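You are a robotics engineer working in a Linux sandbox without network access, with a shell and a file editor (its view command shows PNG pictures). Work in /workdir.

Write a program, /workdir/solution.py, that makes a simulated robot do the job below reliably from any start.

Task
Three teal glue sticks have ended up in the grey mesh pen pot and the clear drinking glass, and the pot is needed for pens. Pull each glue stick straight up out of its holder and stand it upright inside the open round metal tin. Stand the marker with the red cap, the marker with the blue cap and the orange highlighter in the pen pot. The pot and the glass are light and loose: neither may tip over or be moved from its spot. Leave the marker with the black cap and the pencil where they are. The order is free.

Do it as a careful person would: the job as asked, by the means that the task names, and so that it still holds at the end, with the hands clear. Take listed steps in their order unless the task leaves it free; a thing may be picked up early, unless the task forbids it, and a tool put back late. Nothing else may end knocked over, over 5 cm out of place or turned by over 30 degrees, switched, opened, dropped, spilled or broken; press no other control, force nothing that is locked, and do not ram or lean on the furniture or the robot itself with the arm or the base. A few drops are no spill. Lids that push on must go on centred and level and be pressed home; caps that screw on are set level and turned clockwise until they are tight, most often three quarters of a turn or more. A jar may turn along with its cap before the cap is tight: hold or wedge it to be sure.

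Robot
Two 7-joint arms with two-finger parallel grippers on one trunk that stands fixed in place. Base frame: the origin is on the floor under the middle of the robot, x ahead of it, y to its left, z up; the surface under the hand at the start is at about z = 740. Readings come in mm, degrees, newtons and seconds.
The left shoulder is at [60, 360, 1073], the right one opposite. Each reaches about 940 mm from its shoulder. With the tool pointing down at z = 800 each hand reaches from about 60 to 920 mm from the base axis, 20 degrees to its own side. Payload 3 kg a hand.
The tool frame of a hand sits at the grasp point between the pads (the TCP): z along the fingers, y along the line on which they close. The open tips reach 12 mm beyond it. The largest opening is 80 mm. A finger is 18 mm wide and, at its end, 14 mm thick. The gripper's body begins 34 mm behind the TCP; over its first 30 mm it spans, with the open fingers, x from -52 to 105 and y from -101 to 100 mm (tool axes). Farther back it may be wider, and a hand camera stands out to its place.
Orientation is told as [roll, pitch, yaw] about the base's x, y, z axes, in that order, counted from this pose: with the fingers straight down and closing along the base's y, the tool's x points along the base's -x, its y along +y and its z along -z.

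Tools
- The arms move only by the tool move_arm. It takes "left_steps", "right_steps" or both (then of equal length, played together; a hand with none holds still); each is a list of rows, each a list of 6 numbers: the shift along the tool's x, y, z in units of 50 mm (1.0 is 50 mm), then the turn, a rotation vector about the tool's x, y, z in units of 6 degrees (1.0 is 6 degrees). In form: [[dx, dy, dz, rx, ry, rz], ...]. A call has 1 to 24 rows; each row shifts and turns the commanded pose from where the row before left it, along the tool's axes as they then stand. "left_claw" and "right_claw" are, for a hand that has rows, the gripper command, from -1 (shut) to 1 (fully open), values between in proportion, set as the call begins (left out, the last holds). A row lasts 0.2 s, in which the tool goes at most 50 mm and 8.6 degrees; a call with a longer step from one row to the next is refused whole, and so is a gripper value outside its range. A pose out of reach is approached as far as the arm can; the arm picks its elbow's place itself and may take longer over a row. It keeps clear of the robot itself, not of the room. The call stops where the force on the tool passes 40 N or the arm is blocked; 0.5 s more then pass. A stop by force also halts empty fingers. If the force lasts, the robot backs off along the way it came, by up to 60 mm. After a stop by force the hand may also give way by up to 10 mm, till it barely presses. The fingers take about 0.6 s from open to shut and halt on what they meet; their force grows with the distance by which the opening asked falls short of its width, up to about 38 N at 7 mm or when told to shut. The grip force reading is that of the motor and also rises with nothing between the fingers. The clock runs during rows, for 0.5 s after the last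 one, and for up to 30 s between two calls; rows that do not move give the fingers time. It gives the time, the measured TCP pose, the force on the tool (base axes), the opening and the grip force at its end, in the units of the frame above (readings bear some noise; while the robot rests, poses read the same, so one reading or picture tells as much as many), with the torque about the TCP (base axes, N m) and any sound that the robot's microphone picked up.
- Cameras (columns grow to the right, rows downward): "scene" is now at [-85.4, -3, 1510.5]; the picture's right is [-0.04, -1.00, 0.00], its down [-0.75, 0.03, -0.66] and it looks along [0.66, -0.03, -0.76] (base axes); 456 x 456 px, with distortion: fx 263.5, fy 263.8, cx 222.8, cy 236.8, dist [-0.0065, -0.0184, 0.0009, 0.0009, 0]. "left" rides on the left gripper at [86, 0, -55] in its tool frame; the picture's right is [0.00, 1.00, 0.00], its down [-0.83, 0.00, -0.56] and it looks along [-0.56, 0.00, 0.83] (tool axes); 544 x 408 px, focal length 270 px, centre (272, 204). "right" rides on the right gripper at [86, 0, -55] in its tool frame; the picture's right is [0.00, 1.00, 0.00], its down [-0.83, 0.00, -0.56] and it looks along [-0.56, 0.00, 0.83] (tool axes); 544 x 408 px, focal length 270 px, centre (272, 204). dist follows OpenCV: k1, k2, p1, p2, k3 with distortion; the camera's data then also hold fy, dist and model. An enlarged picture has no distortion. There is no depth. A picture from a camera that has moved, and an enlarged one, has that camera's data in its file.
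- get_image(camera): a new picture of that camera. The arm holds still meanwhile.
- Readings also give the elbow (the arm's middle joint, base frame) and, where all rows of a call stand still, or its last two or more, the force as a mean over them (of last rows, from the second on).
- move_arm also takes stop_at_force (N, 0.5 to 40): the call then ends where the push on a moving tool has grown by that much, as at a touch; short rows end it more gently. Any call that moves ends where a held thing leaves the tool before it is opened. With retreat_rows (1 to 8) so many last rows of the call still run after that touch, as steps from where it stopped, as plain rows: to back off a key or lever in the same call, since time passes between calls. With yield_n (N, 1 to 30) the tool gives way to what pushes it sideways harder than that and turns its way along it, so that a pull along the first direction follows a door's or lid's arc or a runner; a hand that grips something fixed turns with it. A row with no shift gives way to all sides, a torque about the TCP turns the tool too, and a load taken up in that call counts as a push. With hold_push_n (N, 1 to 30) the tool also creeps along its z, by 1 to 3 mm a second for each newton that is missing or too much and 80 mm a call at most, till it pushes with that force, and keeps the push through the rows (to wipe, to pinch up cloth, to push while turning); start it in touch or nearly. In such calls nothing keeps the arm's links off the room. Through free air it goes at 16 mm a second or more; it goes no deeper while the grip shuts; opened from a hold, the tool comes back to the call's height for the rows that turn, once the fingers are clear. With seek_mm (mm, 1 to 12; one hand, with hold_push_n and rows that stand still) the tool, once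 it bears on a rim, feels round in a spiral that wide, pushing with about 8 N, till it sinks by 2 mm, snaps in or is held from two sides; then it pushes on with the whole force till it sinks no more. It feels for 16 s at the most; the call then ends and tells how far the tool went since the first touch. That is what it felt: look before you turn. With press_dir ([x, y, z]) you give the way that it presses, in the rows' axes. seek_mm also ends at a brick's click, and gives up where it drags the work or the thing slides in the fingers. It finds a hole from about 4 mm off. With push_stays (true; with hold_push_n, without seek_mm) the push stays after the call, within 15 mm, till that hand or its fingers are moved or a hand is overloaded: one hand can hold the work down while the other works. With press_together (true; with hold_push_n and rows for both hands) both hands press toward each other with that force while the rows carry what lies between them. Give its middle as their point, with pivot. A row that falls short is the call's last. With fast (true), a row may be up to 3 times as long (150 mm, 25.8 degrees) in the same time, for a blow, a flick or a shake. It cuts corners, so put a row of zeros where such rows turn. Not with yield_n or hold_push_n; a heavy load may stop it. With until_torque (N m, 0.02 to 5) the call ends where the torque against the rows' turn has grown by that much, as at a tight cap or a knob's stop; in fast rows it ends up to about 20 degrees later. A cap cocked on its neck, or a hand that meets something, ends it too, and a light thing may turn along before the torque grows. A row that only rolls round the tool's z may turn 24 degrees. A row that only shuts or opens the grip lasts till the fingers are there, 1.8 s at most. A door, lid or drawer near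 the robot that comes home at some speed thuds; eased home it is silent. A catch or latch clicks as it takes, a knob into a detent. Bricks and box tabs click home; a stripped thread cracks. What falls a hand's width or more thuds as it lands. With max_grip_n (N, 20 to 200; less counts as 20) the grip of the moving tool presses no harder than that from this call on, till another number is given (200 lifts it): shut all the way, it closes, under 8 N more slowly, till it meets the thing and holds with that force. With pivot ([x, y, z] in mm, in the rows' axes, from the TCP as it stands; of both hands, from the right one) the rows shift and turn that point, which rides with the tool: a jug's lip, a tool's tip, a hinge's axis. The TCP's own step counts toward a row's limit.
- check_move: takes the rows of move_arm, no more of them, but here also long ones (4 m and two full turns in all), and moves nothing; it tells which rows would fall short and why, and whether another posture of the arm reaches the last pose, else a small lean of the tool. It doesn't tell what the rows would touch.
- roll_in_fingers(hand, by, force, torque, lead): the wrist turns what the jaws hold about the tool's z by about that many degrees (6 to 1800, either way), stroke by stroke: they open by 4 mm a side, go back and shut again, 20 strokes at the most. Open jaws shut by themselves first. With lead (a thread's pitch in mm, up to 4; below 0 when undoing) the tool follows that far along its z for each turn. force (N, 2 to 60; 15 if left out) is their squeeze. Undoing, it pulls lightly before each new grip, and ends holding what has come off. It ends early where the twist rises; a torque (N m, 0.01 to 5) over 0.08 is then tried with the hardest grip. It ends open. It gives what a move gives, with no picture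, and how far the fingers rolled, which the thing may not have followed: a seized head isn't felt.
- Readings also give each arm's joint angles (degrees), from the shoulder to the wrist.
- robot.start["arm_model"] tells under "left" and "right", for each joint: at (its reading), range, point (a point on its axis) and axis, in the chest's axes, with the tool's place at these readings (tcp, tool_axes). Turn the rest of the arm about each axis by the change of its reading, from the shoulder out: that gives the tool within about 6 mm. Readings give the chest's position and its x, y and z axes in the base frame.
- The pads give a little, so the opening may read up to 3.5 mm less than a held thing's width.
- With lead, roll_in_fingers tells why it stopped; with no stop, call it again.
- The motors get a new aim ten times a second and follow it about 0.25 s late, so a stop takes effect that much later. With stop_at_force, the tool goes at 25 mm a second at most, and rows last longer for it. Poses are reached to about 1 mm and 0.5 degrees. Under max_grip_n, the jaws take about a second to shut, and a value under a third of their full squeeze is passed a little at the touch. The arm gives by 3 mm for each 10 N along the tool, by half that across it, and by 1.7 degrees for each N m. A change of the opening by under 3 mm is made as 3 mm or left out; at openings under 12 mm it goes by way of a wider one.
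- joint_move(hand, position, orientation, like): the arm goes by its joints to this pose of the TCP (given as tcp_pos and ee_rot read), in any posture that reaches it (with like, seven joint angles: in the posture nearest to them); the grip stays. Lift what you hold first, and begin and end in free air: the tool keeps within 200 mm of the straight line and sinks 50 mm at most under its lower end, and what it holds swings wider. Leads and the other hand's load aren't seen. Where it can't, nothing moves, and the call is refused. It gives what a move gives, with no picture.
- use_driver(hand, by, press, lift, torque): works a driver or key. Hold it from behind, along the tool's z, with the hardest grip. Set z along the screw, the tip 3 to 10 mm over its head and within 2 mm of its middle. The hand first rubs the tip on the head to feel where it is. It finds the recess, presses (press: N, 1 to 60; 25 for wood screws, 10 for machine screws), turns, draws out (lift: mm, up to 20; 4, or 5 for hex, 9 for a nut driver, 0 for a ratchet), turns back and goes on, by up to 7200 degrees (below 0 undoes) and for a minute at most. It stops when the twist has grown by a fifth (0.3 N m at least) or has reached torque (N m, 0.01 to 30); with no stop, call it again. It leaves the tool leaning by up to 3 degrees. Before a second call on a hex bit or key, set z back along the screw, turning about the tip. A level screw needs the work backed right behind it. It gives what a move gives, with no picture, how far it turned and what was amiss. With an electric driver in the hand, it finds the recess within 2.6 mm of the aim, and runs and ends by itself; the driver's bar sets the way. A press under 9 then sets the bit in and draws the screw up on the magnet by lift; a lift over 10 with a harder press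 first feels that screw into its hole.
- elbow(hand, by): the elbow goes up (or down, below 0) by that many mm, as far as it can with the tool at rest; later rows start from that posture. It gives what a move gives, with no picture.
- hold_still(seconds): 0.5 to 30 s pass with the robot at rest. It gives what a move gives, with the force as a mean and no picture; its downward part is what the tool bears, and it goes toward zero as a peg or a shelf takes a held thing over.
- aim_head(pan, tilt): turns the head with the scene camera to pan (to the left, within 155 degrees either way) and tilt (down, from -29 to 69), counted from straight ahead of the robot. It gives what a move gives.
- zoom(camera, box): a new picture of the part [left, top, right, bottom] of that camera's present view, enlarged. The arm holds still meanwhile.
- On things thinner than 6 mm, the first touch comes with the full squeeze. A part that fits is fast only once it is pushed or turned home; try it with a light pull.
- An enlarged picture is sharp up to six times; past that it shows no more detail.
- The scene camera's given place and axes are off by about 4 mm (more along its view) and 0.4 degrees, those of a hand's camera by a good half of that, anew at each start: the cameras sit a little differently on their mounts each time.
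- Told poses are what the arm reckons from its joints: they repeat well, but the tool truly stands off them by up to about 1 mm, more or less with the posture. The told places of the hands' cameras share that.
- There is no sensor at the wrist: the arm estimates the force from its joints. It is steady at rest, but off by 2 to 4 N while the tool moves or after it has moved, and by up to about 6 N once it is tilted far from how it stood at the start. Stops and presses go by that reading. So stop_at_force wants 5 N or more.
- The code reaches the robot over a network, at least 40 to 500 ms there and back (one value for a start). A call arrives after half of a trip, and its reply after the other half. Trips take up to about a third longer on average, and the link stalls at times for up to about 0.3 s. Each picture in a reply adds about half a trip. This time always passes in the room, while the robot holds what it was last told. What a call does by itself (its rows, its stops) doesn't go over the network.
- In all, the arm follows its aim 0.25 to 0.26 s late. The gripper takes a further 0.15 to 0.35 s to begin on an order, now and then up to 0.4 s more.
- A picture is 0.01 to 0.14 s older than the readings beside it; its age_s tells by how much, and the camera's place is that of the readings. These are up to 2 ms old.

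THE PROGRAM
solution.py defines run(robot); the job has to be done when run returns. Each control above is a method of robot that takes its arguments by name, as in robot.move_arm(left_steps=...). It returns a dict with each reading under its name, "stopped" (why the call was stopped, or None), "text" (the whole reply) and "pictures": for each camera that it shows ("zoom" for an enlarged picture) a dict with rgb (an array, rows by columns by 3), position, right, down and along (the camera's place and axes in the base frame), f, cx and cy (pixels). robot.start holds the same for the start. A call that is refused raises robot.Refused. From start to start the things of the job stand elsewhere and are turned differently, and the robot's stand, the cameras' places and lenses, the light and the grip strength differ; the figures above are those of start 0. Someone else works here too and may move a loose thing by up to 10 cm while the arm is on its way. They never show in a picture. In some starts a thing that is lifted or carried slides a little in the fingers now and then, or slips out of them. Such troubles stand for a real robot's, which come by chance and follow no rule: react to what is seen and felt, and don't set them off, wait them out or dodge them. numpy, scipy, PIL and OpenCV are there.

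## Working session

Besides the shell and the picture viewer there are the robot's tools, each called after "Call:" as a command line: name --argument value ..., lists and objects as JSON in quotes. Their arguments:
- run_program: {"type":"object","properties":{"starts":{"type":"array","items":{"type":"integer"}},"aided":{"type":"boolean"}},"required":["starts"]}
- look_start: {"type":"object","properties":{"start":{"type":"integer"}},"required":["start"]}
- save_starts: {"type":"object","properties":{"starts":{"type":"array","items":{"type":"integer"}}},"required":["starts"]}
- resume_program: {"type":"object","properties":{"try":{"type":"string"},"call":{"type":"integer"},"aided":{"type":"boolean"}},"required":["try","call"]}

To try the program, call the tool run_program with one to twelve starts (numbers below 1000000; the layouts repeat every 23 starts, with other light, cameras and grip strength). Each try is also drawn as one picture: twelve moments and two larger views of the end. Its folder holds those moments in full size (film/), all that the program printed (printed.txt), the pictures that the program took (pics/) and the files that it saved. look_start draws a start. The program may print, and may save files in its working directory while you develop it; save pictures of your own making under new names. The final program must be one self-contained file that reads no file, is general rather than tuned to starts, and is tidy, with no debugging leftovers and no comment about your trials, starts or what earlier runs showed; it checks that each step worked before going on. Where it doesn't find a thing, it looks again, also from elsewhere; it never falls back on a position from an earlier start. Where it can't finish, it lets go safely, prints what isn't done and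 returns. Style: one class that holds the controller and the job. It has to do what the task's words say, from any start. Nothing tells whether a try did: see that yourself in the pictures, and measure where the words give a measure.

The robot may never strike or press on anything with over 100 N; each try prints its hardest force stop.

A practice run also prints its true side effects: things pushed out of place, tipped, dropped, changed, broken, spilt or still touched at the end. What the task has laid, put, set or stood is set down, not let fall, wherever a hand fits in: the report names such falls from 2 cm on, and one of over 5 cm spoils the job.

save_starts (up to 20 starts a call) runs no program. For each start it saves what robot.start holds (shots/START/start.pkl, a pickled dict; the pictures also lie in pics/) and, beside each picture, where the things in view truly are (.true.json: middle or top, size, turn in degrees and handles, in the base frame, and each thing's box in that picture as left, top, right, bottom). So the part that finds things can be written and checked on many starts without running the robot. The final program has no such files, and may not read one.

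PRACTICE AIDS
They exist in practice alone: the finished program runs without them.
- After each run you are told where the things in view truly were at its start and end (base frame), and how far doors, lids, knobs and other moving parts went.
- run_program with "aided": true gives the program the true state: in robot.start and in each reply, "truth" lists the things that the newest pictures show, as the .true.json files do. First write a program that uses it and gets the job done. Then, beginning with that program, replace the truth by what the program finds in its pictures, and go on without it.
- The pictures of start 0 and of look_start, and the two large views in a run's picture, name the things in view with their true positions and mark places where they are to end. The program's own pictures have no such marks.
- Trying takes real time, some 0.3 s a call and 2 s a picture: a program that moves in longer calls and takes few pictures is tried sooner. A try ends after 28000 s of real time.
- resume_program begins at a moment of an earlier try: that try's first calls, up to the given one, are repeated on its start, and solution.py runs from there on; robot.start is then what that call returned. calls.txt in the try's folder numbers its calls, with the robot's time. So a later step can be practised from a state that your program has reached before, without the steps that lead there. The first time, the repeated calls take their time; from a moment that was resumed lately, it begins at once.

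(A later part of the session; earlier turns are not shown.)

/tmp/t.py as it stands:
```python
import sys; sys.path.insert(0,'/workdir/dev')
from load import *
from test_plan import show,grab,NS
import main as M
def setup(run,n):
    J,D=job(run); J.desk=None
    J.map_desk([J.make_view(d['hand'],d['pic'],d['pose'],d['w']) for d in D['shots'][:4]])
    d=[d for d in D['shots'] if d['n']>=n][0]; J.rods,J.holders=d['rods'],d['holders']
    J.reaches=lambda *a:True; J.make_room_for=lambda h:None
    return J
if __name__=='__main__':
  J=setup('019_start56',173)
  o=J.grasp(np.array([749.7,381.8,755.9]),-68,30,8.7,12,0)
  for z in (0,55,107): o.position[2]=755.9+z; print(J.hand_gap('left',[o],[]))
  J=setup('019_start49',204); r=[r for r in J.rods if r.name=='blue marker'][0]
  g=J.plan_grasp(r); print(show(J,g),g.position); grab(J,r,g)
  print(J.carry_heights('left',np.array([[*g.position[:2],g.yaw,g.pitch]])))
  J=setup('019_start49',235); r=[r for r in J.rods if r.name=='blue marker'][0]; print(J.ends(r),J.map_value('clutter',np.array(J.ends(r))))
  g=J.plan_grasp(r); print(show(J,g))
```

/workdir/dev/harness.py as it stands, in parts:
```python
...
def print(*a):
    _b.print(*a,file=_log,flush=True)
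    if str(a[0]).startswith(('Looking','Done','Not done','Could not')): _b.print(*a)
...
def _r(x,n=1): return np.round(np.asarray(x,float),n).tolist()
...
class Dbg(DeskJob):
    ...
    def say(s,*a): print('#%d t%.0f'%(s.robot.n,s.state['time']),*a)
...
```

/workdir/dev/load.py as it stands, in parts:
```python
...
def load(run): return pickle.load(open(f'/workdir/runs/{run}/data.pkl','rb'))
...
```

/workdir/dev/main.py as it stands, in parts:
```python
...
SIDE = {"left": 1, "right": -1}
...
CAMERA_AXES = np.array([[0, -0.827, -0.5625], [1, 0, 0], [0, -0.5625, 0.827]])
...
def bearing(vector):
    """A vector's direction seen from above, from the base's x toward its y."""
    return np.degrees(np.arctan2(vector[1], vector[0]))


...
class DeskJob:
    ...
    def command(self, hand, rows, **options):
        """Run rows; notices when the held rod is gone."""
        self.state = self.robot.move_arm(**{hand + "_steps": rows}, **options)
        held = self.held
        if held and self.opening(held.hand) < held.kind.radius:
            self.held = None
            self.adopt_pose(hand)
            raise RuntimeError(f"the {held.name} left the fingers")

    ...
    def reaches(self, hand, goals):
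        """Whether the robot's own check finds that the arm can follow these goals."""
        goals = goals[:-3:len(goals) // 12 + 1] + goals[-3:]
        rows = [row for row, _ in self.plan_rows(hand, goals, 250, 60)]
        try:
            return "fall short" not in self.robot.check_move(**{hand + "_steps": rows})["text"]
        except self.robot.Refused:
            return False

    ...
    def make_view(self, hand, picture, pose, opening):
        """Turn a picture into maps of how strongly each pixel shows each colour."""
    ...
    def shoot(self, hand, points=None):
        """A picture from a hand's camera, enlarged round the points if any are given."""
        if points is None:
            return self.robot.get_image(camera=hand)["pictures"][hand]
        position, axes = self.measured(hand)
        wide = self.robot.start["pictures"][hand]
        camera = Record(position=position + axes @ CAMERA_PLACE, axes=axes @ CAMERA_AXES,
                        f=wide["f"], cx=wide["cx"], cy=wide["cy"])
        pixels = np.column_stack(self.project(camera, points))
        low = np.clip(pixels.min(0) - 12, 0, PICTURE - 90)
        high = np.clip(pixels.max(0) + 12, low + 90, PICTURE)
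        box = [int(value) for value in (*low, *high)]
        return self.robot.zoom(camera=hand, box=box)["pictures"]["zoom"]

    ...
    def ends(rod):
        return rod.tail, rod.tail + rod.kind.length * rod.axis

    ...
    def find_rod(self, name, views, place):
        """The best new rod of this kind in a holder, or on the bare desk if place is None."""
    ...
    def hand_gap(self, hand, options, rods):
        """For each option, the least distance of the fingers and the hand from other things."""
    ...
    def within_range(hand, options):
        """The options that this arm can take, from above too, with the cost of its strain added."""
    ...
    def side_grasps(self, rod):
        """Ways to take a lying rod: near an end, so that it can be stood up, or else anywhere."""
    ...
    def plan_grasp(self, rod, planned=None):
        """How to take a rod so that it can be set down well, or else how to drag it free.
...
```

Call:
run_program --starts '[133,130,126]'

```text
start 133: the program ran to its end; ended at 473 s after 247 calls; force stops 0; side effects: none; picture: runs/027_start133/film.png
truly, at the start (base frame, mm): glue stick middle [675.0, 50.0, 792.0], turned -90.0 degrees; tin top [640.0, -130.0, 744.0], turned -90.0 degrees; glue stick middle [705.0, 50.0, 792.0], turned -90.0 degrees; glue stick middle [680.0, -300.0, 800.0], turned -90.0 degrees; marker pen middle [531.0, -169.0, 749.0], turned -89.0 degrees; pen pot middle [690.0, 50.0, 789.0], turned -90.0 degrees; highlighter middle [647.0, 287.0, 748.0], turned -41.0 degrees; marker pen middle [679.0, 416.0, 749.0], turned -20.0 degrees; tumbler middle [680.0, -300.0, 786.0], turned -90.0 degrees; cable tin middle [640.0, -130.0, 775.0], turned -90.0 degrees
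truly, at the end (base frame, mm): glue stick middle [672.0, -130.0, 792.0], turned -70.0 degrees; tin top [640.0, -130.0, 744.0], turned -90.0 degrees; glue stick middle [625.0, -103.0, 792.0], turned -130.0 degrees; glue stick middle [623.0, -158.0, 792.0], turned -50.0 degrees; marker pen middle [681.0, 31.0, 811.0], turned 120.0 degrees; pen pot middle [690.0, 50.0, 789.0], turned -90.0 degrees; highlighter middle [712.0, 53.0, 805.0], turned -86.0 degrees; marker pen middle [677.0, 65.0, 811.0], turned -67.0 degrees; tumbler middle [680.0, -300.0, 786.0], turned -90.0 degrees
truly, parts that move: top pedestal drawer slides from 0 (shut) to 455 (open) mm: 0 at the start, 0 to 0 on the way, 0 at the end; printer power button slides from 0 (shut) to 2 (open) mm: -0 at the start, -0 to -0 on the way, -0 at the end; printer copy button slides from 0 (shut) to 2 (open) mm: -0 at the start, -0 to -0 on the way, -0 at the end; printer scan button slides from 0 (shut) to 2 (open) mm: -0 at the start, -0 to -0 on the way, -0 at the end; printer test button slides from 0 (shut) to 2 (open) mm: -0 at the start, -0 to -0 on the way, -0 at the end; printer stop button slides from 0 (shut) to 2 (open) mm: -0 at the start, -0 to -0 on the way, -0 at the end
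Done.

start 130: the program ran to its end; ended at 540 s after 273 calls; force stops 0; side effects: none; picture: runs/027_start130/film.png
truly, at the start (base frame, mm): glue stick middle [675.0, 0.0, 792.0], turned -90.0 degrees; tin top [612.0, -178.0, 744.0], turned 103.0 degrees; glue stick middle [705.0, 0.0, 792.0], turned -90.0 degrees; glue stick middle [680.0, -350.0, 800.0], turned -90.0 degrees; marker pen middle [621.0, 17.0, 749.0], turned 96.0 degrees; pen pot middle [690.0, 0.0, 789.0], turned -90.0 degrees; highlighter middle [564.0, 347.0, 748.0], turned 96.0 degrees; marker pen middle [629.0, 377.0, 749.0], turned 113.0 degrees; tumbler middle [680.0, -350.0, 786.0], turned -90.0 degrees; cable tin middle [612.0, -178.0, 775.0], turned 103.0 degrees; clear cables sticker middle [819.0, -194.0, 740.0], turned -106.0 degrees; backing of the explore sticker middle [812.0, 128.0, 740.0], turned -97.0 degrees; backing of the cables sticker middle [822.0, -185.0, 740.0], turned -106.0 degrees; clear explore sticker middle [811.0, 119.0, 740.0], turned -97.0 degrees
truly, at the end (base frame, mm): glue stick middle [646.0, -177.0, 792.0], turned -70.0 degrees; tin top [612.0, -178.0, 744.0], turned 103.0 degrees; glue stick middle [597.0, -149.0, 792.0], turned -130.0 degrees; glue stick middle [596.0, -207.0, 792.0], turned -65.0 degrees; marker pen middle [679.0, -12.0, 811.0], turned 110.0 degrees; pen pot middle [690.0, 0.0, 789.0], turned -90.0 degrees; highlighter middle [710.0, 4.0, 805.0], turned -104.0 degrees; marker pen middle [679.0, 19.0, 811.0], turned -85.0 degrees; tumbler middle [680.0, -350.0, 786.0], turned -90.0 degrees; cable tin middle [612.0, -178.0, 775.0], turned 103.0 degrees
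truly, parts that move: printer power button slides from 0 (shut) to 2 (open) mm: -0 at the start, -0 to -0 on the way, -0 at the end; printer copy button slides from 0 (shut) to 2 (open) mm: -0 at the start, -0 to -0 on the way, -0 at the end; printer scan button slides from 0 (shut) to 2 (open) mm: -0 at the start, -0 to -0 on the way, -0 at the end; printer test button slides from 0 (shut) to 2 (open) mm: -0 at the start, -0 to -0 on the way, -0 at the end; printer stop button slides from 0 (shut) to 2 (open) mm: -0 at the start, -0 to -0 on the way, -0 at the end
Looking again: the fingers did not close on the red marker.
Done.

start 126: the program ran to its end; ended at 1064 s after 545 calls; force stops 0; side effects: none; picture: runs/027_start126/film.png
truly, at the start (base frame, mm): glue stick middle [625.0, 50.0, 792.0], turned -90.0 degrees; tin top [553.0, -110.0, 744.0], turned -100.0 degrees; glue stick middle [655.0, 50.0, 792.0], turned -90.0 degrees; glue stick middle [630.0, -300.0, 800.0], turned -90.0 degrees; marker pen middle [576.0, 243.0, 749.0], turned -151.0 degrees; pen pot middle [640.0, 50.0, 789.0], turned -90.0 degrees; highlighter middle [647.0, 449.0, 748.0], turned -49.0 degrees; marker pen middle [702.0, 295.0, 749.0], turned -90.0 degrees; tumbler middle [630.0, -300.0, 786.0], turned -90.0 degrees; cable tin middle [553.0, -110.0, 775.0], turned -100.0 degrees; clear cables sticker middle [769.0, -144.0, 740.0], turned -106.0 degrees; backing of the cables sticker middle [772.0, -135.0, 740.0], turned -106.0 degrees; lake photo middle [777.0, -315.0, 740.0], turned -84.0 degrees; pencil middle [800.0, -450.0, 744.0], turned -30.0 degrees; clear grow sticker middle [805.0, 19.0, 740.0], turned -59.0 degrees; clear sticker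 paper packet middle [918.0, -146.0, 744.0], turned -87.0 degrees
truly, at the end (base frame, mm): glue stick middle [585.0, -111.0, 792.0], turned -130.0 degrees; tin top [553.0, -110.0, 744.0], turned -100.0 degrees; glue stick middle [536.0, -81.0, 792.0], turned -130.0 degrees; glue stick middle [535.0, -138.0, 792.0], turned 13.0 degrees; marker pen middle [626.0, 66.0, 811.0], turned 113.0 degrees; pen pot middle [640.0, 49.0, 789.0], turned -90.0 degrees; highlighter middle [663.0, 52.0, 805.0], turned -86.0 degrees; marker pen middle [630.0, 31.0, 811.0], turned -79.0 degrees; tumbler middle [630.0, -300.0, 786.0], turned -90.0 degrees; printer copy button middle [844.0, 514.0, 913.0], slid to -0.0 (shut 0.0, open 2.0); printer scan button middle [861.0, 492.0, 913.0], slid to -0.0 (shut 0.0, open 2.0); cable tin middle [553.0, -110.0, 775.0], turned -100.0 degrees; printer test button middle [878.0, 470.0, 913.0], slid to -0.0 (shut 0.0, open 2.0)
truly, parts that move: printer scan button slides from 0 (shut) to 2 (open) mm: -0 at the start, -0 to -0 on the way, -0 at the end; printer test button slides from 0 (shut) to 2 (open) mm: -0 at the start, -0 to -0 on the way, -0 at the end; printer stop button slides from 0 (shut) to 2 (open) mm: -0 at the start, -0 to -0 on the way, -0 at the end; printer copy button slides from 0 (shut) to 2 (open) mm: -0 at the start, -0 to -0 on the way, -0 at the end; printer power button slides from 0 (shut) to 2 (open) mm: -0 at the start, -0 to -0 on the way, -0 at the end
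Looking again: the red marker is not where it was.
Looking again: the red marker left the fingers.
Looking again: the red marker left the fingers.
Looking again: the red marker left the fingers.
Looking again: the blue marker left the fingers.
Looking again: the red marker left the fingers.
Looking again: the red marker left the fingers.
Done.
```

```bash
cd /workdir && cat dev/slips.py; grep -v "^       ?\|^     tin\|^     pot\|^     glass\|inspect" runs/027_start126/log.txt | cut -c1-230 | sed -n 1,200p
```

```text
import re,glob,sys,numpy as np
for f in sorted(sum((glob.glob(f'/workdir/runs/{p}_start*/log.txt') for p in sys.argv[1:]),[])):
    L=open(f).read().split('\n'); last=None
    for i,l in enumerate(L):
        m=re.search(r'FETCH (\w+) ?(\[[^]]*\]) el(-?\d+)',l)
        if m: last=m; t0=None
        m=re.match(r'#\d+ t(\d+)    lowered',l)
        if m and t0 is None if last else False: t0=int(m[1])
        if 'held thing left' in l and l.startswith('      #'):
            m=re.search(r't(\d+) \w+ (\[[^]]*\])',l); p=np.array(eval(m[2])); c=np.array(eval(last[2])); n=last[1]
            found=[]
            for k in L[i+1:]:
                if 'FETCH' in k or 'END' in k:
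                    if k.find('FETCH '+n)>0: found=[k[k.find('FETCH')+6:][:44]]
                    break
                if re.search(r'\? \w+ '+n,k) and float(re.search(r'q([\d.]+)',k)[1])>.4: found.append(k.strip()[2:50])
            print(f.split('/')[-2][:11].ljust(11),n.ljust(4),c.astype(int),'dt',int(m[1])-t0,'tcp',p.astype(int),'->',found[-1:] )
#0 t0 SURVEY
     STOCK [('red ', None, [-62.0, 191.0], 0, -152), ('blue', None, [64.0, 245.0], 0, -90), ('high', None, [7.0, 397.0], 0, -49), ('glue', 'glass', [-10.0, -350.0], 90, 0), ('glue', 'pot', [-15.0, -0.0], 90, 0), ('glue', 'pot', [1
     plan ('left', [629.9, 49.8, 834.0], 'yaw 0 pitch 0 open 29.0 gap 2.1 cost 10.6', ('top', 0), None, '') 0.0s
#24 t53 FETCH glue[625.0, 50.0, 792.0] el90 az0 q0.72
     refit glue[625.0, 50.0, 792.0] el90 az0 q0.66
     plan ('left', [629.6, 49.5, 834.0], 'yaw 0 pitch 0 open 29.0 gap 2.2 cost 10.5', ('top', 0), None, '') 0.0s
#34 t70    lowered off [0.2, 0.1, 0.7] q [23, 36, 6, 104, -5, 40, 32]
#36 t74 DELIVER w 24.1
     plan ('left', [588.8, -113.5, 834.8], 'yaw -40 pitch -0 open 31.6 gap 18.4 cost 0.6', '', '', 'tin') 0.0s
     held glue[585.0, -111.0, 907.0] el90 az-175 fit [-0.1, -0.2, 0.4, -0.3, 0.4] q1.81 moved 0.5 -> glue[585.0, -111.0, 907.0] el90 az154
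     plan ('left', [589.1, -113.8, 835.1], 'yaw -40 pitch 0 open 31.6 gap 18.5 cost 0.6', '', '', 'tin') 0.0s
      #45 t92 left [589.1, -113.8, 834.5] F [-2.4, 1.0, 0.9] stopped in row 10 (left hand): the force on the tool changed 
#45 t92    lowered off [0.0, -0.0, -0.6] q [31, 46, 14, 87, -13, 49, 8]
     plan ('left', [649.7, 49.8, 834.0], 'yaw 0 pitch 0 open 29.0 gap 2.2 cost 10.5', ('top', 0), None, '') 0.0s
#55 t116 FETCH glue[654.0, 50.0, 792.0] el90 az0 q0.87
     refit glue[655.0, 49.0, 792.0] el90 az0 q0.92
     plan ('left', [650.3, 49.4, 834.0], 'yaw 0 pitch 0 open 29.0 gap 1.8 cost 11.0', ('top', 0), None, '') 0.0s
#68 t134    lowered off [0.2, 0.2, -0.1] q [25, 38, 3, 100, -3, 42, 30]
#70 t138 DELIVER w 24.1
     plan ('left', [532.6, -79.1, 833.9], 'yaw -40 pitch -0 open 31.6 gap 21.1 cost 0.9', '', '', 'tin') 0.0s
     held glue[535.0, -82.0, 907.0] el90 az95 fit [-0.4, -0.8, -0.0, -0.3, 0.8] q1.90 moved 1.0 -> glue[536.0, -82.0, 906.0] el89 az123
     plan ('left', [532.6, -79.2, 834.7], 'yaw -40 pitch 0 open 31.6 gap 21.6 cost 0.8', '', '', 'tin') 0.0s
      #79 t156 left [533.1, -79.0, 834.2] F [-2.2, 0.2, 1.1] stopped in row 9 (left hand): the force on the tool changed  
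#79 t156    lowered off [0.5, 0.2, -0.5] q [32, 36, 12, 105, -11, 40, 10]
     plan ('right', [629.9, -300.0, 844.8], 'yaw 120 pitch -12 open 34.6 gap 3.6 cost 10.1', ('top', -1), None, '') 0.0s
#87 t170 FETCH glue[630.0, -300.0, 800.0] el90 az0 q0.70
     refit glue[630.0, -300.0, 800.0] el90 az0 q0.67
     plan ('right', [630.7, -301.5, 844.3], 'yaw 120 pitch -12 open 34.6 gap 3.4 cost 11.2', ('top', -1), None, '') 0.0s
#100 t194    lowered off [-0.3, -0.1, 0.5] q [10, 26, -6, 117, 20, 43, -131]
#102 t197 DELIVER w 23.7
     plan ('right', [537.1, -138.0, 836.9], 'yaw 220 pitch -12 open 31.6 gap 13.6 cost 1.7', '', '', 'tin') 0.0s
     held glue[537.0, -139.0, 908.0] el90 az7 fit [-1.5, -1.7, 0.0, -2.5, 1.9] q1.87 moved 2.9 -> glue[536.0, -139.0, 907.0] el88 az33
     plan ('right', [537.0, -138.0, 838.6], 'yaw 220 pitch -11 open 31.6 gap 14.4 cost 1.3', '', '', 'tin') 0.0s
      #113 t219 right [537.3, -137.5, 839.4] F [-0.6, -1.4, 0.8] stopped in row 8 (right hand): the force on the tool changed 
#113 t219    lowered off [0.3, 0.5, 0.8] q [22, 22, 4, 124, -6, 44, -190]
     plan ('left', [621.0, 264.1, 755.9], 'yaw 28 pitch 30 open 41.4 gap 12.0 cost 1.5', (-1, 30), None, '') 0.0s
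#122 t240 FETCH red [578.0, 241.0, 749.0] el0 az-152 q0.78
     refit red [578.0, 241.0, 749.0] el0 az-152 q0.00
Looking again: the red marker is not where it was.
#128 t252 SURVEY
     STOCK [('red ', None, [-110.0, 253.0], 0, -173), ('blue', None, [63.0, 245.0], 0, -90), ('high', None, [7.0, 397.0], 0, -49)] missing []
     plan ('left', [578.6, 309.3, 755.9], 'yaw 7 pitch 30 open 41.4 gap 12.0 cost 1.4', (-1, 30), None, '') 0.0s
#151 t300 FETCH red [530.0, 303.0, 749.0] el0 az-173 q0.87
     refit red [530.0, 305.0, 749.0] el0 az-173 q0.84
     plan ('left', [577.6, 311.0, 755.9], 'yaw 7 pitch 30 open 41.4 gap 12.0 cost 1.5', (-1, 30), None, '') 0.0s
#160 t312    lowered off [-0.2, 0.4, 0.1] q [10, 41, -7, 106, 11, 63, 4]
#162 t315 DELIVER w 15.8
     plan ('left', [629.9, 37.6, 859.8], 'yaw -80 pitch -60 open 24.4 gap 6.4 cost 0.8', '', '', 'pot') 0.1s
      #164 t317 left [580.0, 294.0, 840.0] F [-1.6, 0.0, -0.1] stopped in row 5 (left hand): the held thing left the tool;  
Looking again: the red marker left the fingers.
#166 t320 SURVEY
     STOCK [('red ', None, [-93.0, 248.0], 0, -176), ('blue', None, [64.0, 245.0], 0, -90), ('high', None, [7.0, 397.0], 0, -49)] missing []
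     plan ('left', [595.1, 301.4, 755.9], 'yaw 4 pitch 30 open 41.4 gap 12.0 cost 1.6', (-1, 30), None, '') 0.0s
#189 t368 FETCH red [547.0, 298.0, 749.0] el0 az-176 q0.76
     refit red [545.0, 299.0, 749.0] el0 az-176 q0.84
     plan ('left', [593.2, 302.0, 755.9], 'yaw 4 pitch 30 open 41.4 gap 12.0 cost 1.6', (-1, 30), None, '') 0.0s
#198 t379    lowered off [-0.3, 0.3, 0.3] q [13, 43, -9, 102, 11, 65, 1]
#200 t382 DELIVER w 15.8
     plan ('left', [629.5, 38.0, 859.8], 'yaw -80 pitch -60 open 24.4 gap 6.4 cost 0.8', '', '', 'pot') 0.1s
      #202 t387 left [619.4, 109.9, 890.5] F [-1.4, 0.0, -0.4] stopped in row 20 (left hand): the held thing left the tool; 
Looking again: the red marker left the fingers.
#204 t390 SURVEY
#225 t436 SURVEY
#247 t471 SURVEY
      #249 joint_move right [40, -30, -39, 138, -20, 68, 13] -> [-13, -24, 8, 139, 4, 65, -7]
     STOCK [('blue', None, [64.0, 246.0], 0, -90), ('high', None, [7.0, 397.0], 0, -49), ('red ', None, [-31.0, 100.0], 0, 119)] missing []
     plan ('left', [585.4, 191.6, 755.9], 'yaw 119 pitch 30 open 41.4 gap 12.0 cost 5.8', (1, 30), None, '') 0.0s
#272 t514 FETCH red [609.0, 149.0, 749.0] el0 az119 q0.83
     refit red [606.0, 152.0, 749.0] el0 az120 q0.84
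     plan ('left', [582.1, 193.7, 755.9], 'yaw 120 pitch 30 open 41.4 gap 12.0 cost 4.9', (1, 30), None, '') 0.0s
#281 t528    lowered off [-0.0, 0.2, 0.3] q [-2, 36, 22, 124, 87, 9, 48]
      #283 t531 left [581.8, 193.3, 827.5] F [0.6, 1.1, 0.9] stopped in row 5 (left hand): the held thing left the tool;  
Looking again: the red marker left the fingers.
#285 t535 SURVEY
     STOCK [('red ', None, [-19.0, 111.0], 0, 119), ('blue', None, [64.0, 245.0], 0, -90), ('high', None, [7.0, 397.0], 0, -49)] missing []
     plan ('left', [704.5, 246.1, 755.9], 'yaw -90 pitch 30 open 41.4 gap 12.0 cost 1.7', (1, 30), None, '') 0.0s
#308 t587 FETCH blue[704.0, 295.0, 749.0] el0 az-90 q0.78
     refit blue[703.0, 295.0, 749.0] el0 az-89 q0.84
     plan ('left', [703.0, 246.2, 755.9], 'yaw -89 pitch 30 open 41.4 gap 12.0 cost 1.8', (1, 30), None, '') 0.0s
#318 t603    lowered off [0.1, -0.2, -0.2] q [22, 50, -7, 91, -30, 52, -51]
      #320 t606 left [702.6, 246.6, 790.2] F [-2.8, 0.8, 0.2] stopped in row 4 (left hand): the held thing left the tool;  
Looking again: the blue marker left the fingers.
#322 t610 SURVEY
     STOCK [('red ', None, [-19.0, 111.0], 0, 119), ('blue', None, [64.0, 245.0], 0, -90), ('high', None, [7.0, 397.0], 0, -49)] missing []
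     plan ('left', [703.7, 245.7, 755.9], 'yaw -90 pitch 30 open 41.4 gap 12.0 cost 1.7', (1, 30), None, '') 0.0s
#345 t661 FETCH blue[704.0, 294.0, 749.0] el0 az-90 q0.82
     refit blue[703.0, 294.0, 749.0] el0 az-90 q0.82
     plan ('left', [702.8, 245.4, 755.9], 'yaw -90 pitch 30 open 41.4 gap 12.0 cost 1.8', (1, 30), None, '') 0.0s
#355 t677    lowered off [-0.0, 0.4, -0.1] q [27, 51, -13, 92, -24, 50, -54]
#357 t679 DELIVER w 19.3
     plan ('left', [630.0, 37.0, 859.6], 'yaw -80 pitch -60 open 26.3 gap 6.4 cost 0.8', '', '', 'pot') 0.0s
     held blue[631.0, 30.0, 955.0] el90 az10 fit [-3.8, -1.6, -0.1, -0.0, 1.6] q1.90 moved 7.9 -> blue[632.0, 27.0, 953.0] el86 az98
     plan ('left', [630.0, 37.0, 861.4], 'yaw -80 pitch -56 open 26.3 gap 6.4 cost 0.8', '', '', 'pot') 0.0s
      #368 t702 left [630.3, 36.6, 860.6] F [0.6, -1.8, 2.3] stopped in row 8 (left hand): the force on the tool changed  
#368 t702    lowered off [0.3, -0.4, -0.8] q [-10, 38, 36, 113, 79, 28, -135]
     plan ('left', [680.7, 408.3, 755.9], 'yaw -49 pitch 30 open 40.6 gap 12.0 cost 2.5', (1, 30), None, '') 0.0s
#376 t715 FETCH high[647.0, 447.0, 748.0] el0 az-49 q0.86
     refit high[647.0, 449.0, 748.0] el0 az-49 q0.86
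     plan ('left', [680.2, 410.1, 755.9], 'yaw -49 pitch 30 open 40.6 gap 12.0 cost 2.7', (1, 30), None, '') 0.0s
#388 t733    lowered off [-0.6, 0.1, -0.2] q [9, 51, -10, 89, -16, 62, -38]
#390 t735 DELIVER w 15.8
     plan ('left', [662.0, 58.2, 855.5], 'yaw -90 pitch -60 open 23.6 gap 5.4 cost 2.2', '', '', 'pot') 0.0s
     held high[661.0, 53.0, 949.0] el90 az116 fit [-1.1, -0.7, -0.2, 0.0, 1.0] q2.37 moved 2.3 -> high[661.0, 51.0, 948.0] el89 az90
     plan ('left', [662.0, 58.4, 856.2], 'yaw -90 pitch -59 open 23.6 gap 6.1 cost 1.6', '', '', 'pot') 0.0s
      #402 t757 left [662.5, 58.6, 855.7] F [0.4, -0.2, 2.1] stopped in row 9 (left hand): the force on the tool changed  
#402 t757    lowered off [0.5, 0.2, -0.5] q [-19, 48, 42, 106, 54, 36, -126]
     plan ('left', [598.1, 203.4, 755.9], 'yaw 119 pitch 30 open 41.4 gap 12.0 cost 8.7', (1, 30), None, '') 0.0s
#409 t769 FETCH red [621.0, 161.0, 749.0] el0 az119 q0.82
     refit red [619.0, 163.0, 749.0] el0 az119 q0.86
     plan ('left', [595.8, 205.6, 755.9], 'yaw 119 pitch 30 open 41.4 gap 12.0 cost 4.7', (1, 30), None, '') 0.0s
#417 t784    lowered off [0.1, -0.4, 0.0] q [19, 35, -2, 123, 91, 21, 50]
#419 t788 DELIVER w 16.9
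     plan ('left', [626.8, 73.8, 859.6], 'yaw -80 pitch -60 open 24.4 gap 6.4 cost 0.8', '', '', 'pot') 0.1s
      #422 t798 left [623.7, 87.9, 943.2] F [-0.4, 0.4, 1.6] stopped in row 18 (left hand): the held thing left the tool; ['heard: thud']
Looking again: the red marker left the fingers.
#424 t800 SURVEY
     STOCK [('red ', None, [-58.0, 72.0], 2, -117)] missing []
     plan ('left', [604.8, 164.7, 755.9], 'yaw 63 pitch 30 open 41.4 gap 12.0 cost 4.2', (-1, 30), None, '') 0.0s
#447 t855 FETCH red [583.0, 122.0, 751.0] el2 az-117 q0.79
     refit red [583.0, 122.0, 749.0] el0 az-116 q0.80
     plan ('left', [603.9, 165.5, 755.9], 'yaw 64 pitch 30 open 41.4 gap 12.0 cost 1.8', (-1, 30), None, '') 0.0s
#456 t868    lowered off [-0.7, -0.4, 0.5] q [2, 40, 12, 112, 33, 41, 48]
#458 t871 DELIVER w 15.8
     plan ('left', [626.7, 74.9, 859.4], 'yaw -80 pitch -60 open 24.4 gap 6.4 cost 0.8', '', '', 'pot') 0.1s
     held red [627.0, 66.0, 955.0] el-90 az-170 fit [0.3, -0.8, 1.5, 0.0, 0.2] q2.14 moved 1.8 -> red [628.0, 65.0, 955.0] el-90 az125
     plan ('left', [624.8, 76.0, 858.6], 'yaw -70 pitch -60 open 24.4 gap 6.4 cost 0.7', '', '', 'pot') 0.0s
      #468 t892 left [625.0, 76.5, 968.9] F [1.2, -1.3, 0.4] stopped in row 2 (left hand): the held thing left the tool;  ['heard: thud']
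Looking again: the red marker left the fingers.
#470 t899 SURVEY
     STOCK [('red ', 'pot', [-13.0, 19.0], -90, 0)] missing []
     plan ('left', [625.5, 69.9, 865.0], 'yaw -30 pitch 0 open 27.4 gap 5.0 cost 6.8', ('top', 0), None, '') 0.0s
#493 t957 FETCH red [627.0, 69.0, 812.0] el-90 az0 q0.51
     refit red [627.0, 68.0, 812.0] el-90 az0 q0.40
     plan ('left', [625.5, 69.1, 865.0], 'yaw -30 pitch 0 open 27.4 gap 4.9 cost 6.5', ('top', 0), None, '') 0.0s
#505 t973    lowered off [-0.3, -0.3, -0.7] q [8, 32, 20, 108, -16, 43, 7]
#507 t977 DELIVER w 16.1
     plan ('left', [625.7, 68.2, 864.4], 'yaw -40 pitch -0 open 24.4 gap 6.4 cost 0.6', '', '', 'pot') 0.0s
     held red [627.0, 67.0, 954.0] el-90 az-40 fit [-0.0, 0.5, -0.0, -0.1, 2.4] q1.95 moved 0.5 -> red [627.0, 67.0, 954.0] el-90 az-40
     plan ('left', [625.7, 68.2, 864.9], 'yaw -40 pitch 0 open 24.4 gap 6.4 cost 0.6', '', '', 'pot') 0.0s
      #516 t994 left [625.6, 68.0, 864.5] F [-0.9, -1.0, 1.0] stopped in row 9 (left hand): the force on the tool changed  
#516 t994    lowered off [-0.1, -0.2, -0.4] q [8, 32, 20, 108, -16, 43, -3]
#523 t1008 SURVEY
     STOCK [] missing []
Done.
#545 t1064 END lowest elbow [356.2, 327.9, 1208.1]
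```

```bash
cd /workdir && awk '{printf "%s:%s:%s ", $1,$2,$4}' runs/026_start133/calls.txt | tr ' ' '\n' | sed -n 95,509p | sed 's/move_arm/m/;s/get_image/I/;s/check_move/CHK/;s/zoom/z/' | awk -F: '{printf "%s%s ", ($1%10==0? "["$1"@"$2"]":""), $3}'; echo; cat runs/026_start133/pics/250_zoom.json | head -50 | tr -d ' \n'; echo; grep -A8 "FETCH red" runs/027_start133/log.txt | cut -c1-200; grep -B3 "FETCH red" runs/027_start133/log.txt | cut -c1-200
```

```text
m m z z CHK [100@188.9]m m m m m m z m z joint_move [110@211.1]CHK m z CHK m m m m m m [120@226.9]m m m m m I m I m I [130@246.9]m I m m z m z m z m [140@271.0]z m z m z m joint_move CHK m z [150@292.4]CHK m m m m m m m m CHK [160@309.1]m m m z z CHK m m m m [170@329.9]m m m m z m z CHK m z [180@348.0]CHK m m m m m m m m m [190@368.2]m I m I m I m I m m [200@390.8]z m z m z m z m z m [210@409.9]z CHK m z CHK m m m m m [220@433.6]m m m m m m I m I m [230@453.9]I m I m m z m z m z [240@479.6]m z m z m z CHK m z CHK [250@505.9]m m m m m m m m m m [260@527.2]I m I m I m I m m z [270@551.2]m z m z m z m z m z [280@573.7]CHK m z CHK m m m m m m [290@593.1]m m m m m joint_move m I m I [300@614.8]m I m I m m z m z m [310@635.5]z m z m z m z m CHK m [320@657.3]z CHK m m m m m m m CHK [330@677.3]m m m z z CHK m m m m [340@696.2]m m m m m z m z m CHK [350@725.6]m m z CHK m m m m m m [360@744.9]m m m m m I m I m I [370@764.4]m I m m z m z m z m [380@788.8]z m z m z CHK m z CHK m [390@818.1]m m m m m m m m m I [400@840.2]m I m I m I m m z m [410@861.6]z m z m z m z m z CHK [420@891.3]m z CHK m m m m m m m [430@915.0]m m joint_move m I m I m I m [440@927.5]I m m z m z m z m z [450@957.2]m z m z CHK m z CHK m m [460@972.1]m m m m m m CHK m m m [470@996.4]m z z CHK m m m m m m [480@1012.7]m m z m z m joint_move m m I [490@1036.1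]m I m I m I m m z m [500@1057.0]z m z m z m z m z m 
{"position":[557.7,-301.1,923.6],"right":[0.9751,-0.2217,-0.0012],"down":[-0.2182,-0.9587,-0.183],"along":[0.0394,0.1787,-0.9832],"f":410.1,"cx":302.3,"cy":227.5,"age_s":0.032}
#121 t220 FETCH red [532.0, -167.0, 749.0] el0 az-90 q0.75
     refit red [533.0, -169.0, 749.0] el0 az-90 q0.73
     plan ('right', [533.0, -217.4, 755.9], 'yaw -90 pitch 30 open 29.4 gap 3.4 cost 10.6', (1, 30), None, '') 0.0s
#135 t241    lowered off [0.1, 0.7, -0.6] q [22, 30, -8, 131, 74, 35, 36]
#137 t244 DELIVER w 19.1
     plan ('right', [683.0, 24.9, 859.3], 'yaw 120 pitch -60 open 26.3 gap 6.4 cost 1.6', '', '', 'pot') 0.1s
     held red [678.0, 31.0, 954.0] el90 az-150 fit [-0.2, -1.3, -1.8, -1.4, 0.6] q1.90 moved 2.8 -> red [676.0, 32.0, 953.0] el89 az-77
     plan ('right', [683.8, 23.6, 860.7], 'yaw 120 pitch -60 open 26.3 gap 6.4 cost 1.6', '', '', 'pot') 0.0s
      #153 t279 right [683.8, 23.5, 859.4] F [0.5, -5.3, 4.9] stopped in row 10 (right hand): the force on the tool change 
       ? tin glue[625.0, -103.0, 792.0] el90 az0 q0.42
      #120 joint_move left [32, -32, -42, 142, 8, 59, -86] -> [-14, -24, 9, 138, 4, 65, -7]
     plan ('right', [532.2, -215.7, 755.9], 'yaw -90 pitch 30 open 23.4 gap 2.1 cost 11.7', (1, 30), None, '') 0.0s
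#121 t220 FETCH red [532.0, -167.0, 749.0] el0 az-90 q0.75
```

```bash
cd /workdir && cat > /tmp/a.py <<'E'
exec(open('/tmp/t.py').read().split("if __name__")[0])
import json
from PIL import Image
J=setup('027_start133',125)
def pic(n):
    f=glob.glob(f'/workdir/runs/026_start133/pics/{n:03d}_*.json')[0]
    p={k:(np.array(v) if isinstance(v,list) else v) for k,v in json.load(open(f)).items()}
    p['rgb']=np.array(Image.open(f[:-4]+'png').convert('RGB')); return p
def pose(p):
    ax=np.column_stack([p['right'],p['down'],p['along']])@M.CAMERA_AXES.T
    return p['position']-ax@M.CAMERA_PLACE, ax
J.rods=[r for r in J.rods if r.name!='red marker']
from scipy.spatial.transform import Rotation
for n in (138,155,228,250,288,325,471,508):
    p=pic(n); ps=pose(p); v=J.make_view('right',p,ps,80)
    r=J.find_rod('red marker',[v],None)
    print(n,ps[0].round(1),Rotation.from_matrix(ps[1]*[-1,1,-1]).as_euler('xyz',degrees=True).round(), np.round(J.ends(r),0).tolist(), round(M.bearing(r.axis),1), round(r.quality,2))
    if n in (250,508):
        others=J.rods
        opts=list(J.side_grasps(r))
        for h in ('left','right'):
            w=J.within_range(h,opts); print(h,len(w),sorted({(round(o.yaw),o.pitch) for o in w}), J.hand_gap(h,w,others).round(1) if w else '')
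        g=J.plan_grasp(r); print(vars(g))
E
python /tmp/a.py
```

```text
138 [ 531.5 -215.   845.3] [  0.  30. -90.] [[532.0, -101.0, 749.0], [533.0, -236.0, 749.0]] -89.7 0.72
155 [ 582.2 -129.9 1088.5] [-0.  0.  0.] [[550.0, -190.0, 749.0], [555.0, -325.0, 749.0]] -88.0 0.85
228 [ 439.   -90.1 1046.7] [-0.  0.  0.] [[550.0, -190.0, 749.0], [555.0, -325.0, 749.0]] -88.1 0.8
250 [ 552.6 -322.9  824. ] [  -0.   45. -103.] [[550.0, -192.0, 749.0], [555.0, -326.0, 749.0]] -87.9 0.72
left 15 [(92, 22), (92, 30)] [-27.6 -27.6 -27.6 -26.7 -26.7 -26.7 -26.9 -26.9 -26.9 -19.5 -19.5 -19.5
 -18.6 -18.6 -18.6]
right 48 [(-88, 22), (-88, 30), (92, 22), (92, 30)] [-27.6 -27.6 -27.6 -22.4 -22.4 -22.4 -26.7 -26.7 -26.7 -26.9 -26.9 -26.9
 -19.5 -19.5 -19.5 -17.9 -17.9 -17.9 -18.6 -18.6 -18.6 -14.5 -14.5 -14.5
 -19.6 -19.6 -19.6 -19.2 -19.2 -19.2 -13.7 -13.7 -13.7 -17.5 -17.5 -17.5
 -18.2 -18.2 -18.2 -19.5 -19.5 -19.5 -18.2 -18.2 -18.2 -18.6 -18.6 -18.6]Traceback (most recent call last):
  File "/tmp/a.py", line 23, in <module>
    g=J.plan_grasp(r); print(vars(g))
                             ~~~~^^^
TypeError: vars() argument must have __dict__ attribute
```

```bash
cd /workdir/dev && cat > resume.py <<'E'


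_Dbg=Dbg
class Dbg(_Dbg):
    def is_home(s,rod):
        s.placed[rod.name]=[np.zeros(3)]*3
        return super().is_home(rod)
    def drag(s,hand,stroke):
        s.say('DRAG',_r(stroke),'from',s.state[hand+'_tcp_pos'],'F',s.state[hand+'_ft_force'])
        super().drag(hand,stroke)
        s.say('  ->',s.state[hand+'_tcp_pos'],'F',s.state[hand+'_ft_force'],s.state['text'][:500])
ROUNDS=3
E
cat main.py harness.py resume.py > ../solution.py; sed -n 355,372p ../runs/026_start133/calls.txt | tr '\n' ';'
```

```text
355 736.3 s move_arm;356 737.4 s move_arm;357 739.2 s move_arm;358 741.0 s move_arm;359 743.2 s move_arm;360 744.9 s move_arm;361 748.3 s move_arm;362 749.7 s move_arm;363 755.1 s move_arm;364 756.7 s move_arm;365 756.8 s get_image;366 759.5 s move_arm;367 759.6 s get_image;368 761.8 s move_arm;369 761.9 s get_image;370 764.4 s move_arm;371 764.5 s get_image;372 774.5 s move_arm;
```

Call:
resume_program --try "026_start133" --call 365

```text
start 133: the program ran to its end; ended at 766 s after 8 calls; force stops 0; side effects: none; picture: runs/028_start133/film.png
truly, at the start (base frame, mm): glue stick middle [675.0, 50.0, 792.0], turned -90.0 degrees; tin top [640.0, -130.0, 744.0], turned -90.0 degrees; glue stick middle [705.0, 50.0, 792.0], turned -90.0 degrees; glue stick middle [680.0, -300.0, 800.0], turned -90.0 degrees; marker pen middle [531.0, -169.0, 749.0], turned -89.0 degrees; pen pot middle [690.0, 50.0, 789.0], turned -90.0 degrees; highlighter middle [647.0, 287.0, 748.0], turned -41.0 degrees; marker pen middle [679.0, 416.0, 749.0], turned -20.0 degrees; tumbler middle [680.0, -300.0, 786.0], turned -90.0 degrees; cable tin middle [640.0, -130.0, 775.0], turned -90.0 degrees
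truly, at the end (base frame, mm): glue stick middle [672.0, -130.0, 792.0], turned -70.0 degrees; tin top [640.0, -130.0, 744.0], turned -90.0 degrees; glue stick middle [624.0, -103.0, 792.0], turned -130.0 degrees; glue stick middle [623.0, -158.0, 792.0], turned -50.0 degrees; marker pen middle [553.0, -270.0, 749.0], turned -87.0 degrees; pen pot middle [690.0, 50.0, 789.0], turned -90.0 degrees; highlighter middle [680.0, 33.0, 805.0], turned -76.0 degrees; marker pen middle [712.0, 45.0, 811.0], turned -88.0 degrees; tumbler middle [680.0, -300.0, 786.0], turned -90.0 degrees; cable tin middle [640.0, -130.0, 775.0], turned -90.0 degrees
truly, parts that move: top pedestal drawer slides from 0 (shut) to 455 (open) mm: 0 at the start, 0 to 0 on the way, 0 at the end; printer test button slides from 0 (shut) to 2 (open) mm: -0 at the start, -0 to -0 on the way, -0 at the end; printer stop button slides from 0 (shut) to 2 (open) mm: -0 at the start, -0 to -0 on the way, -0 at the end
Could not t(self.vantages))
  File "solution.py", line 1521, in survey
    def survey(s,v): s.tag='survey'; s.say('SURVEY'); return super().survey(v)
                                                             ~~~~~~~~~~~~~~^^^
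  File "solution.py", line 981, in survey
    start = (self.robot.start["pictures"][hand], self.start_poses[hand])
             ~~~~~~~~~~~~~~~~~~~~~~~~~~~~^^^^^^
KeyError: 'right'
```

```bash
cd /workdir/dev && cat >> resume.py <<'E'
_run=run
def run(robot):
    for h in SIDE: robot.start['pictures'][h]=robot.get_image(camera=h)['pictures'][h]
    _run(robot)
E
cat main.py harness.py resume.py > ../solution.py
```

```text
(no output)
```

Call:
resume_program --try "026_start133" --call 365

```text
start 133: the program ran to its end; ended at 934 s after 79 calls; force stops 0; side effects: none; picture: runs/029_start133/film.png
truly, at the start (base frame, mm): glue stick middle [675.0, 50.0, 792.0], turned -90.0 degrees; tin top [640.0, -130.0, 744.0], turned -90.0 degrees; glue stick middle [705.0, 50.0, 792.0], turned -90.0 degrees; glue stick middle [680.0, -300.0, 800.0], turned -90.0 degrees; marker pen middle [531.0, -169.0, 749.0], turned -89.0 degrees; pen pot middle [690.0, 50.0, 789.0], turned -90.0 degrees; highlighter middle [647.0, 287.0, 748.0], turned -41.0 degrees; marker pen middle [679.0, 416.0, 749.0], turned -20.0 degrees; tumbler middle [680.0, -300.0, 786.0], turned -90.0 degrees; cable tin middle [640.0, -130.0, 775.0], turned -90.0 degrees
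truly, at the end (base frame, mm): glue stick middle [672.0, -130.0, 792.0], turned -70.0 degrees; tin top [640.0, -130.0, 744.0], turned -90.0 degrees; glue stick middle [624.0, -103.0, 792.0], turned -130.0 degrees; glue stick middle [623.0, -158.0, 792.0], turned -50.0 degrees; marker pen middle [553.0, -270.0, 749.0], turned -87.0 degrees; pen pot middle [690.0, 50.0, 789.0], turned -90.0 degrees; highlighter middle [680.0, 33.0, 805.0], turned -76.0 degrees; marker pen middle [712.0, 45.0, 811.0], turned -88.0 degrees; tumbler middle [680.0, -300.0, 786.0], turned -90.0 degrees
truly, parts that move: printer power button slides from 0 (shut) to 2 (open) mm: -0 at the start, -0 to -0 on the way, -0 at the end; printer copy button slides from 0 (shut) to 2 (open) mm: -0 at the start, -0 to -0 on the way, -0 at the end; printer scan button slides from 0 (shut) to 2 (open) mm: -0 at the start, -0 to -0 on the way, -0 at the end; printer test button slides from 0 (shut) to 2 (open) mm: -0 at the start, -0 to -0 on the way, -0 at the end; printer stop button slides from 0 (shut) to 2 (open) mm: -0 at the start, -0 to -0 on the way, -0 at the end; top pedestal drawer slides from 0 (shut) to 455 (open) mm: 0 at the start, 0 to 0 on the way, 0 at the end
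Looking again: the red marker was drawn into the open.
Not done: red marker not stood in the pot.
```

```bash
cd /workdir && ls runs | tail -2; grep -v "^       ?\|^     tin\|^     pot\|^     glass\|inspect" runs/029_start133/log.txt | cut -c1-330
```

```text
028_start133
029_start133
#0 t757 SURVEY
     weak glass [678.7, -299.7] 0.36
     STOCK [('red ', None, [-136.0, -319.0], 0, -87)] missing []
     plan None 0.0s
     plan None 0.0s
#21 t800 SURVEY
     STOCK [('red ', None, [-136.0, -318.0], 0, -87)] missing []
     plan None 0.0s
     plan None 0.0s
#43 t851 SURVEY
     weak glass [678.3, -300.2] 0.35
     STOCK [('red ', None, [-137.0, -320.0], 0, -87)] missing []
     plan None 0.0s
     plan ('right', [556.7, -333.0, 770.5], 'yaw -87 pitch 45 open 0.0 gap 5.5 cost 12.9', None, array([  1.23647665, -24.96940379,   0.        ]), '') 0.0s
#66 t901 FETCH red [554.0, -269.0, 749.0] el0 az-87 q0.72
     refit red [554.0, -270.0, 752.0] el3 az-87 q0.76
     plan None 0.0s
     plan ('right', [557.5, -334.1, 777.4], 'yaw -87 pitch 45 open 0.0 gap 6.2 cost 12.3', None, array([  1.20117324, -24.97112698,   0.        ]), '') 0.0s
#74 t924    lowered off [0.2, 0.3, 0.5] q [9, 33, -17, 124, 67, 61, 26]
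#74 t924 DRAG [1.2, -25.0, 0.0] from [557.7, -333.8, 777.9] F [2.0, -4.1, 3.2]
#75 t926   -> [559.3, -358.9, 776.2] F [3.1, -3.0, 2.4] time: 925.8
left_tcp_pos: [479.3, 389.9, 1099.7]
left_ee_rot: [0.0, 0.0, -0.1]
left_ft_force: [0.7, 0.5, 0.5]
left_torque: [-0.17, -0.01, 0.11]
left_grip_width: 79.8
left_grip_force: 0.0
left_joint angles: [11.3, -24.2, -14.0, 138.6, -6.3, 65.1, 1.1]
left_elbow: [8.0, 391.1, 1394.0]
right_tcp_pos: [559.3, -358.9, 776.2]
right_ee_rot: [-0.1, 44.9, -87.2]
right_ft_force: [3.1, -3.0, 2.4]
right_torque: [-0.02, 0.16, 0.27]
right_grip_width: 0.0
right_grip_force: 15.4
right_joint angles: [6.6, 34.4, 
Looking again: the red marker was drawn into the open.
Not done: red marker not stood in the pot.
#77 t934 END lowest elbow [293.0, -191.0, 1226.9]
```

```bash
cd /workdir/dev && cat test_land.py; cat test_plan.py | head -70; nproc; ls ../runs | grep -c .; ls -d ../runs/025* ../runs/023*
```

```text
from test_plan import *
import time
from collections import Counter
UP=M.UP
rng=np.random.default_rng(int(sys.argv[1]))
C=Counter()
for trial in range(int(sys.argv[2])):
    k=int(rng.integers(23)); J,T=setup(k); pot=J.holders['pot'].centre; tin=J.holders['tin'].centre
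    trial=trial%2 if len(sys.argv)>3 else trial; name=['red marker','highlighter','glue stick'][trial%3]; kind=M.RODS[name]
    fixed=[NS(name='glue stick',kind=M.RODS['glue stick'],tail=np.array([*tin,744])+33*M.heading(a),axis=UP) for a in ((0,120,240) if trial%3<2 else (0,))]
    if trial%3<2: fixed.append(NS(name='blue marker',kind=M.RODS['blue marker'],tail=np.array([*pot,744])+21*M.heading(245),axis=UP))
    while 1:
        c=[pot,pot,tin][trial%3] if rng.random()<.7 else pot
        r=rod(name,[*(c+rng.uniform(-150,150,2)),740+kind.radius],M.heading(rng.uniform(0,360)))
        P=np.linspace(*J.ends(r),20); g=J.clearance(P,[]).min()-kind.radius
        if len(sys.argv)>3 and np.mean(J.ends(r),0)[1]<pot[1]-10: continue
        if 0<g<35 and J.holder_of(r) is None and J.map_value('edge',P).min()>0 and all(np.linalg.norm(P[:,:2]-h.centre,axis=1).min()>h.radius for h in J.holders.values()): break
    o=f"L{k} {name[:4]} {(np.mean(J.ends(r),0)[:2]-pot).round()} az{M.bearing(r.axis):.0f} gap{g:.0f}:"; res='loop'
    for step in range(6):
        J.rods=fixed+[r]; J.failures=[name]*step
        g=J.plan_grasp(r)
        if g is None: o+=' NONE'; res='none'; break
        if g.stroke is not None:
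            o+=f' drag({g.hand[0]} y{g.yaw:.0f} p{g.pitch:.0f} g{g.gap:.1f} {g.stroke[:2].round()})'
            r.tail=r.tail+.95*g.stroke; continue
        grab(J,r,g); s=J.plan_release(kind.home)
        o+=f' grasp({g.hand[0]} p{g.pitch} g{g.gap:.1f})'
        if s: o+=' HOME'; res='home%d'%step; J.held=None; break
        s=J.plan_release(None)
        if not s: o+=' NOLAY'; res='nolay'; break
        drop(J,s); r=J.rods[-1]; o+=f' lay{(s.position[:2]-pot).round()}'
    C[name[:4],res]+=1
    if res not in('home0',): print(o,flush=True)
print(sorted(C.items()))
import json,pickle,sys,glob,numpy as np,cv2
import main as M
from types import SimpleNamespace as NS
from load import load
from load import job
_J,_D=job('019_start46'); _J.desk=None; _J.map_desk([_J.make_view(d['hand'],d['pic'],d['pose'],d['w']) for d in _D['shots'][:4]]); DESK0=_J.desk
def things(k):
    T={}
    for f in glob.glob(f'/workdir/shots/{k}/pics/*.true.json'):
        for t in json.load(open(f))['things']:
            if 'centre' in t: T[(t['name'],tuple(t['centre']))]=t
    return list(T.values())
def setup(k):
    st=pickle.load(open(f'/workdir/shots/{k}/start.pkl','rb'))
    J=M.DeskJob(NS(start=st)); J.reaches=lambda *a:True; J.plan_release=lambda p:J.best(J.releases(J.held,p,J.rods) if p else J.lay_downs()); J.route=lambda *a:[]; J.make_room_for=lambda h:None
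    T=things(k)
    pot=np.array([t for t in T if t['name']=='pen pot'][0]['centre'][:2])
    sh=((pot-[740,-50])/M.CELL).astype(int)
    J.desk={'free':np.where(np.arange(380,1080,2)[:,None]<pot[0]+70,50.,0)+0*DESK0['edge'],'edge':np.minimum(np.arange(380,1080,2)[:,None]-(pot[0]-185),200.)+0*DESK0['edge'],'clutter':__import__('scipy.ndimage').ndimage.shift(DESK0['clutter'],sh,order=0,mode='nearest')}
    for n,h in (('pot','pen pot'),('tin','cable tin'),('glass','tumbler')):
        J.holders[n]=M.altered(M.HOLDERS[n],name=n,centre=np.array(([t['centre'][:2] for t in T if t['name']==h]+[pot+[-10,-350]])[0],float))
    return J,T
def rod(name,c,axis):
    k=M.RODS[name]; return NS(name=name,kind=k,tail=np.array(c,float)-k.length/2*axis,axis=axis)
def show(J,g):
    if g is None: return 'NONE'
    a=M.arm_shape(g.hand,g.position,M.tool_axes(g.yaw,g.pitch))
    return f"{g.hand[0]} y{g.yaw:.0f} p{g.pitch:.0f} h{g.hover:.0f} gap{g.gap:.1f} c{g.cost:.1f} L{a.length:.0f} b{a.bend:.0f} t{a.turn:.0f}"
def grab(J,r,g):
    axes=M.tool_axes(g.yaw,g.pitch); J.rods=[o for o in J.rods if o is not r]
    J.held=NS(name=r.name,kind=r.kind,hand=g.hand,axis=M.unit(r.axis@axes*[1,0,1]),tail=(r.tail-g.position)@axes*[1,0,1],bumps=[],width=2*r.kind.radius)
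def drop(J,s):
    axes=M.tool_axes(s.yaw,s.pitch); h=J.held
    J.rods.append(NS(name=h.name,kind=h.kind,tail=s.position+axes@h.tail,axis=axes@h.axis)); J.held=None
if __name__=='__main__':
  S=[]
  import os
  if os.environ.get('SL'): M.HOLDERS['pot'].slots=eval(os.environ['SL'])
  for k in (map(int,sys.argv[1:]) if len(sys.argv)>1 else range(23)):
    J,T=setup(k)
    P=[t for t in T if t['name'] in('marker pen','highlighter')]
    print(k,'pot',J.holders['pot'].centre,len(P),'printer' if J.desk['clutter'].min()<1 else '')
    J.rods=[rod('highlighter' if t['name']=='highlighter' else 'red marker',t['centre'],M.heading(t['yaw'])) for t in P]
    for r in sorted(J.rods,key=lambda r:r.tail[1]):
        g=J.plan_grasp(r); o=f"   {r.name[:3]} {(r.tail+r.kind.length/2*r.axis)[:2].round()} az{M.bearing(r.axis):.0f}: {show(J,g)}"
        if g:
            grab(J,r,g); s=J.plan_release('pot'); o+='  ->  '+show(J,s)
            if not s:
                s=J.plan_release(None); o+=f' lay {s.position.round()} '+show(J,s); drop(J,s); r=J.rods[-1]; g=J.plan_grasp(r); o+=' again '+show(J,g); grab(J,r,g); s=J.plan_release('pot'); o+='  ->  '+show(J,s)
            if s: drop(J,s); S.append((s.gap,s.cost))
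            J.held=None
        print(o)
  S=np.array(S); print(np.percentile(S[:,0],[0,10,33,50]).round(1),np.percentile(S[:,1],[50,67,90,100]).round(1))
2
116
../runs/023_start100
../runs/023_start101
../runs/023_start102
../runs/023_start103
../runs/023_start104
../runs/023_start105
../runs/023_start106
../runs/023_start107
../runs/023_start108
../runs/023_start109
../runs/023_start110
../runs/023_start111
../runs/025_start112
../runs/025_start113
../runs/025_start114
../runs/025_start115
../runs/025_start116
../runs/025_start117
../runs/025_start118
../runs/025_start119
../runs/025_start120
../runs/025_start121
../runs/025_start122
../runs/025_start123
```

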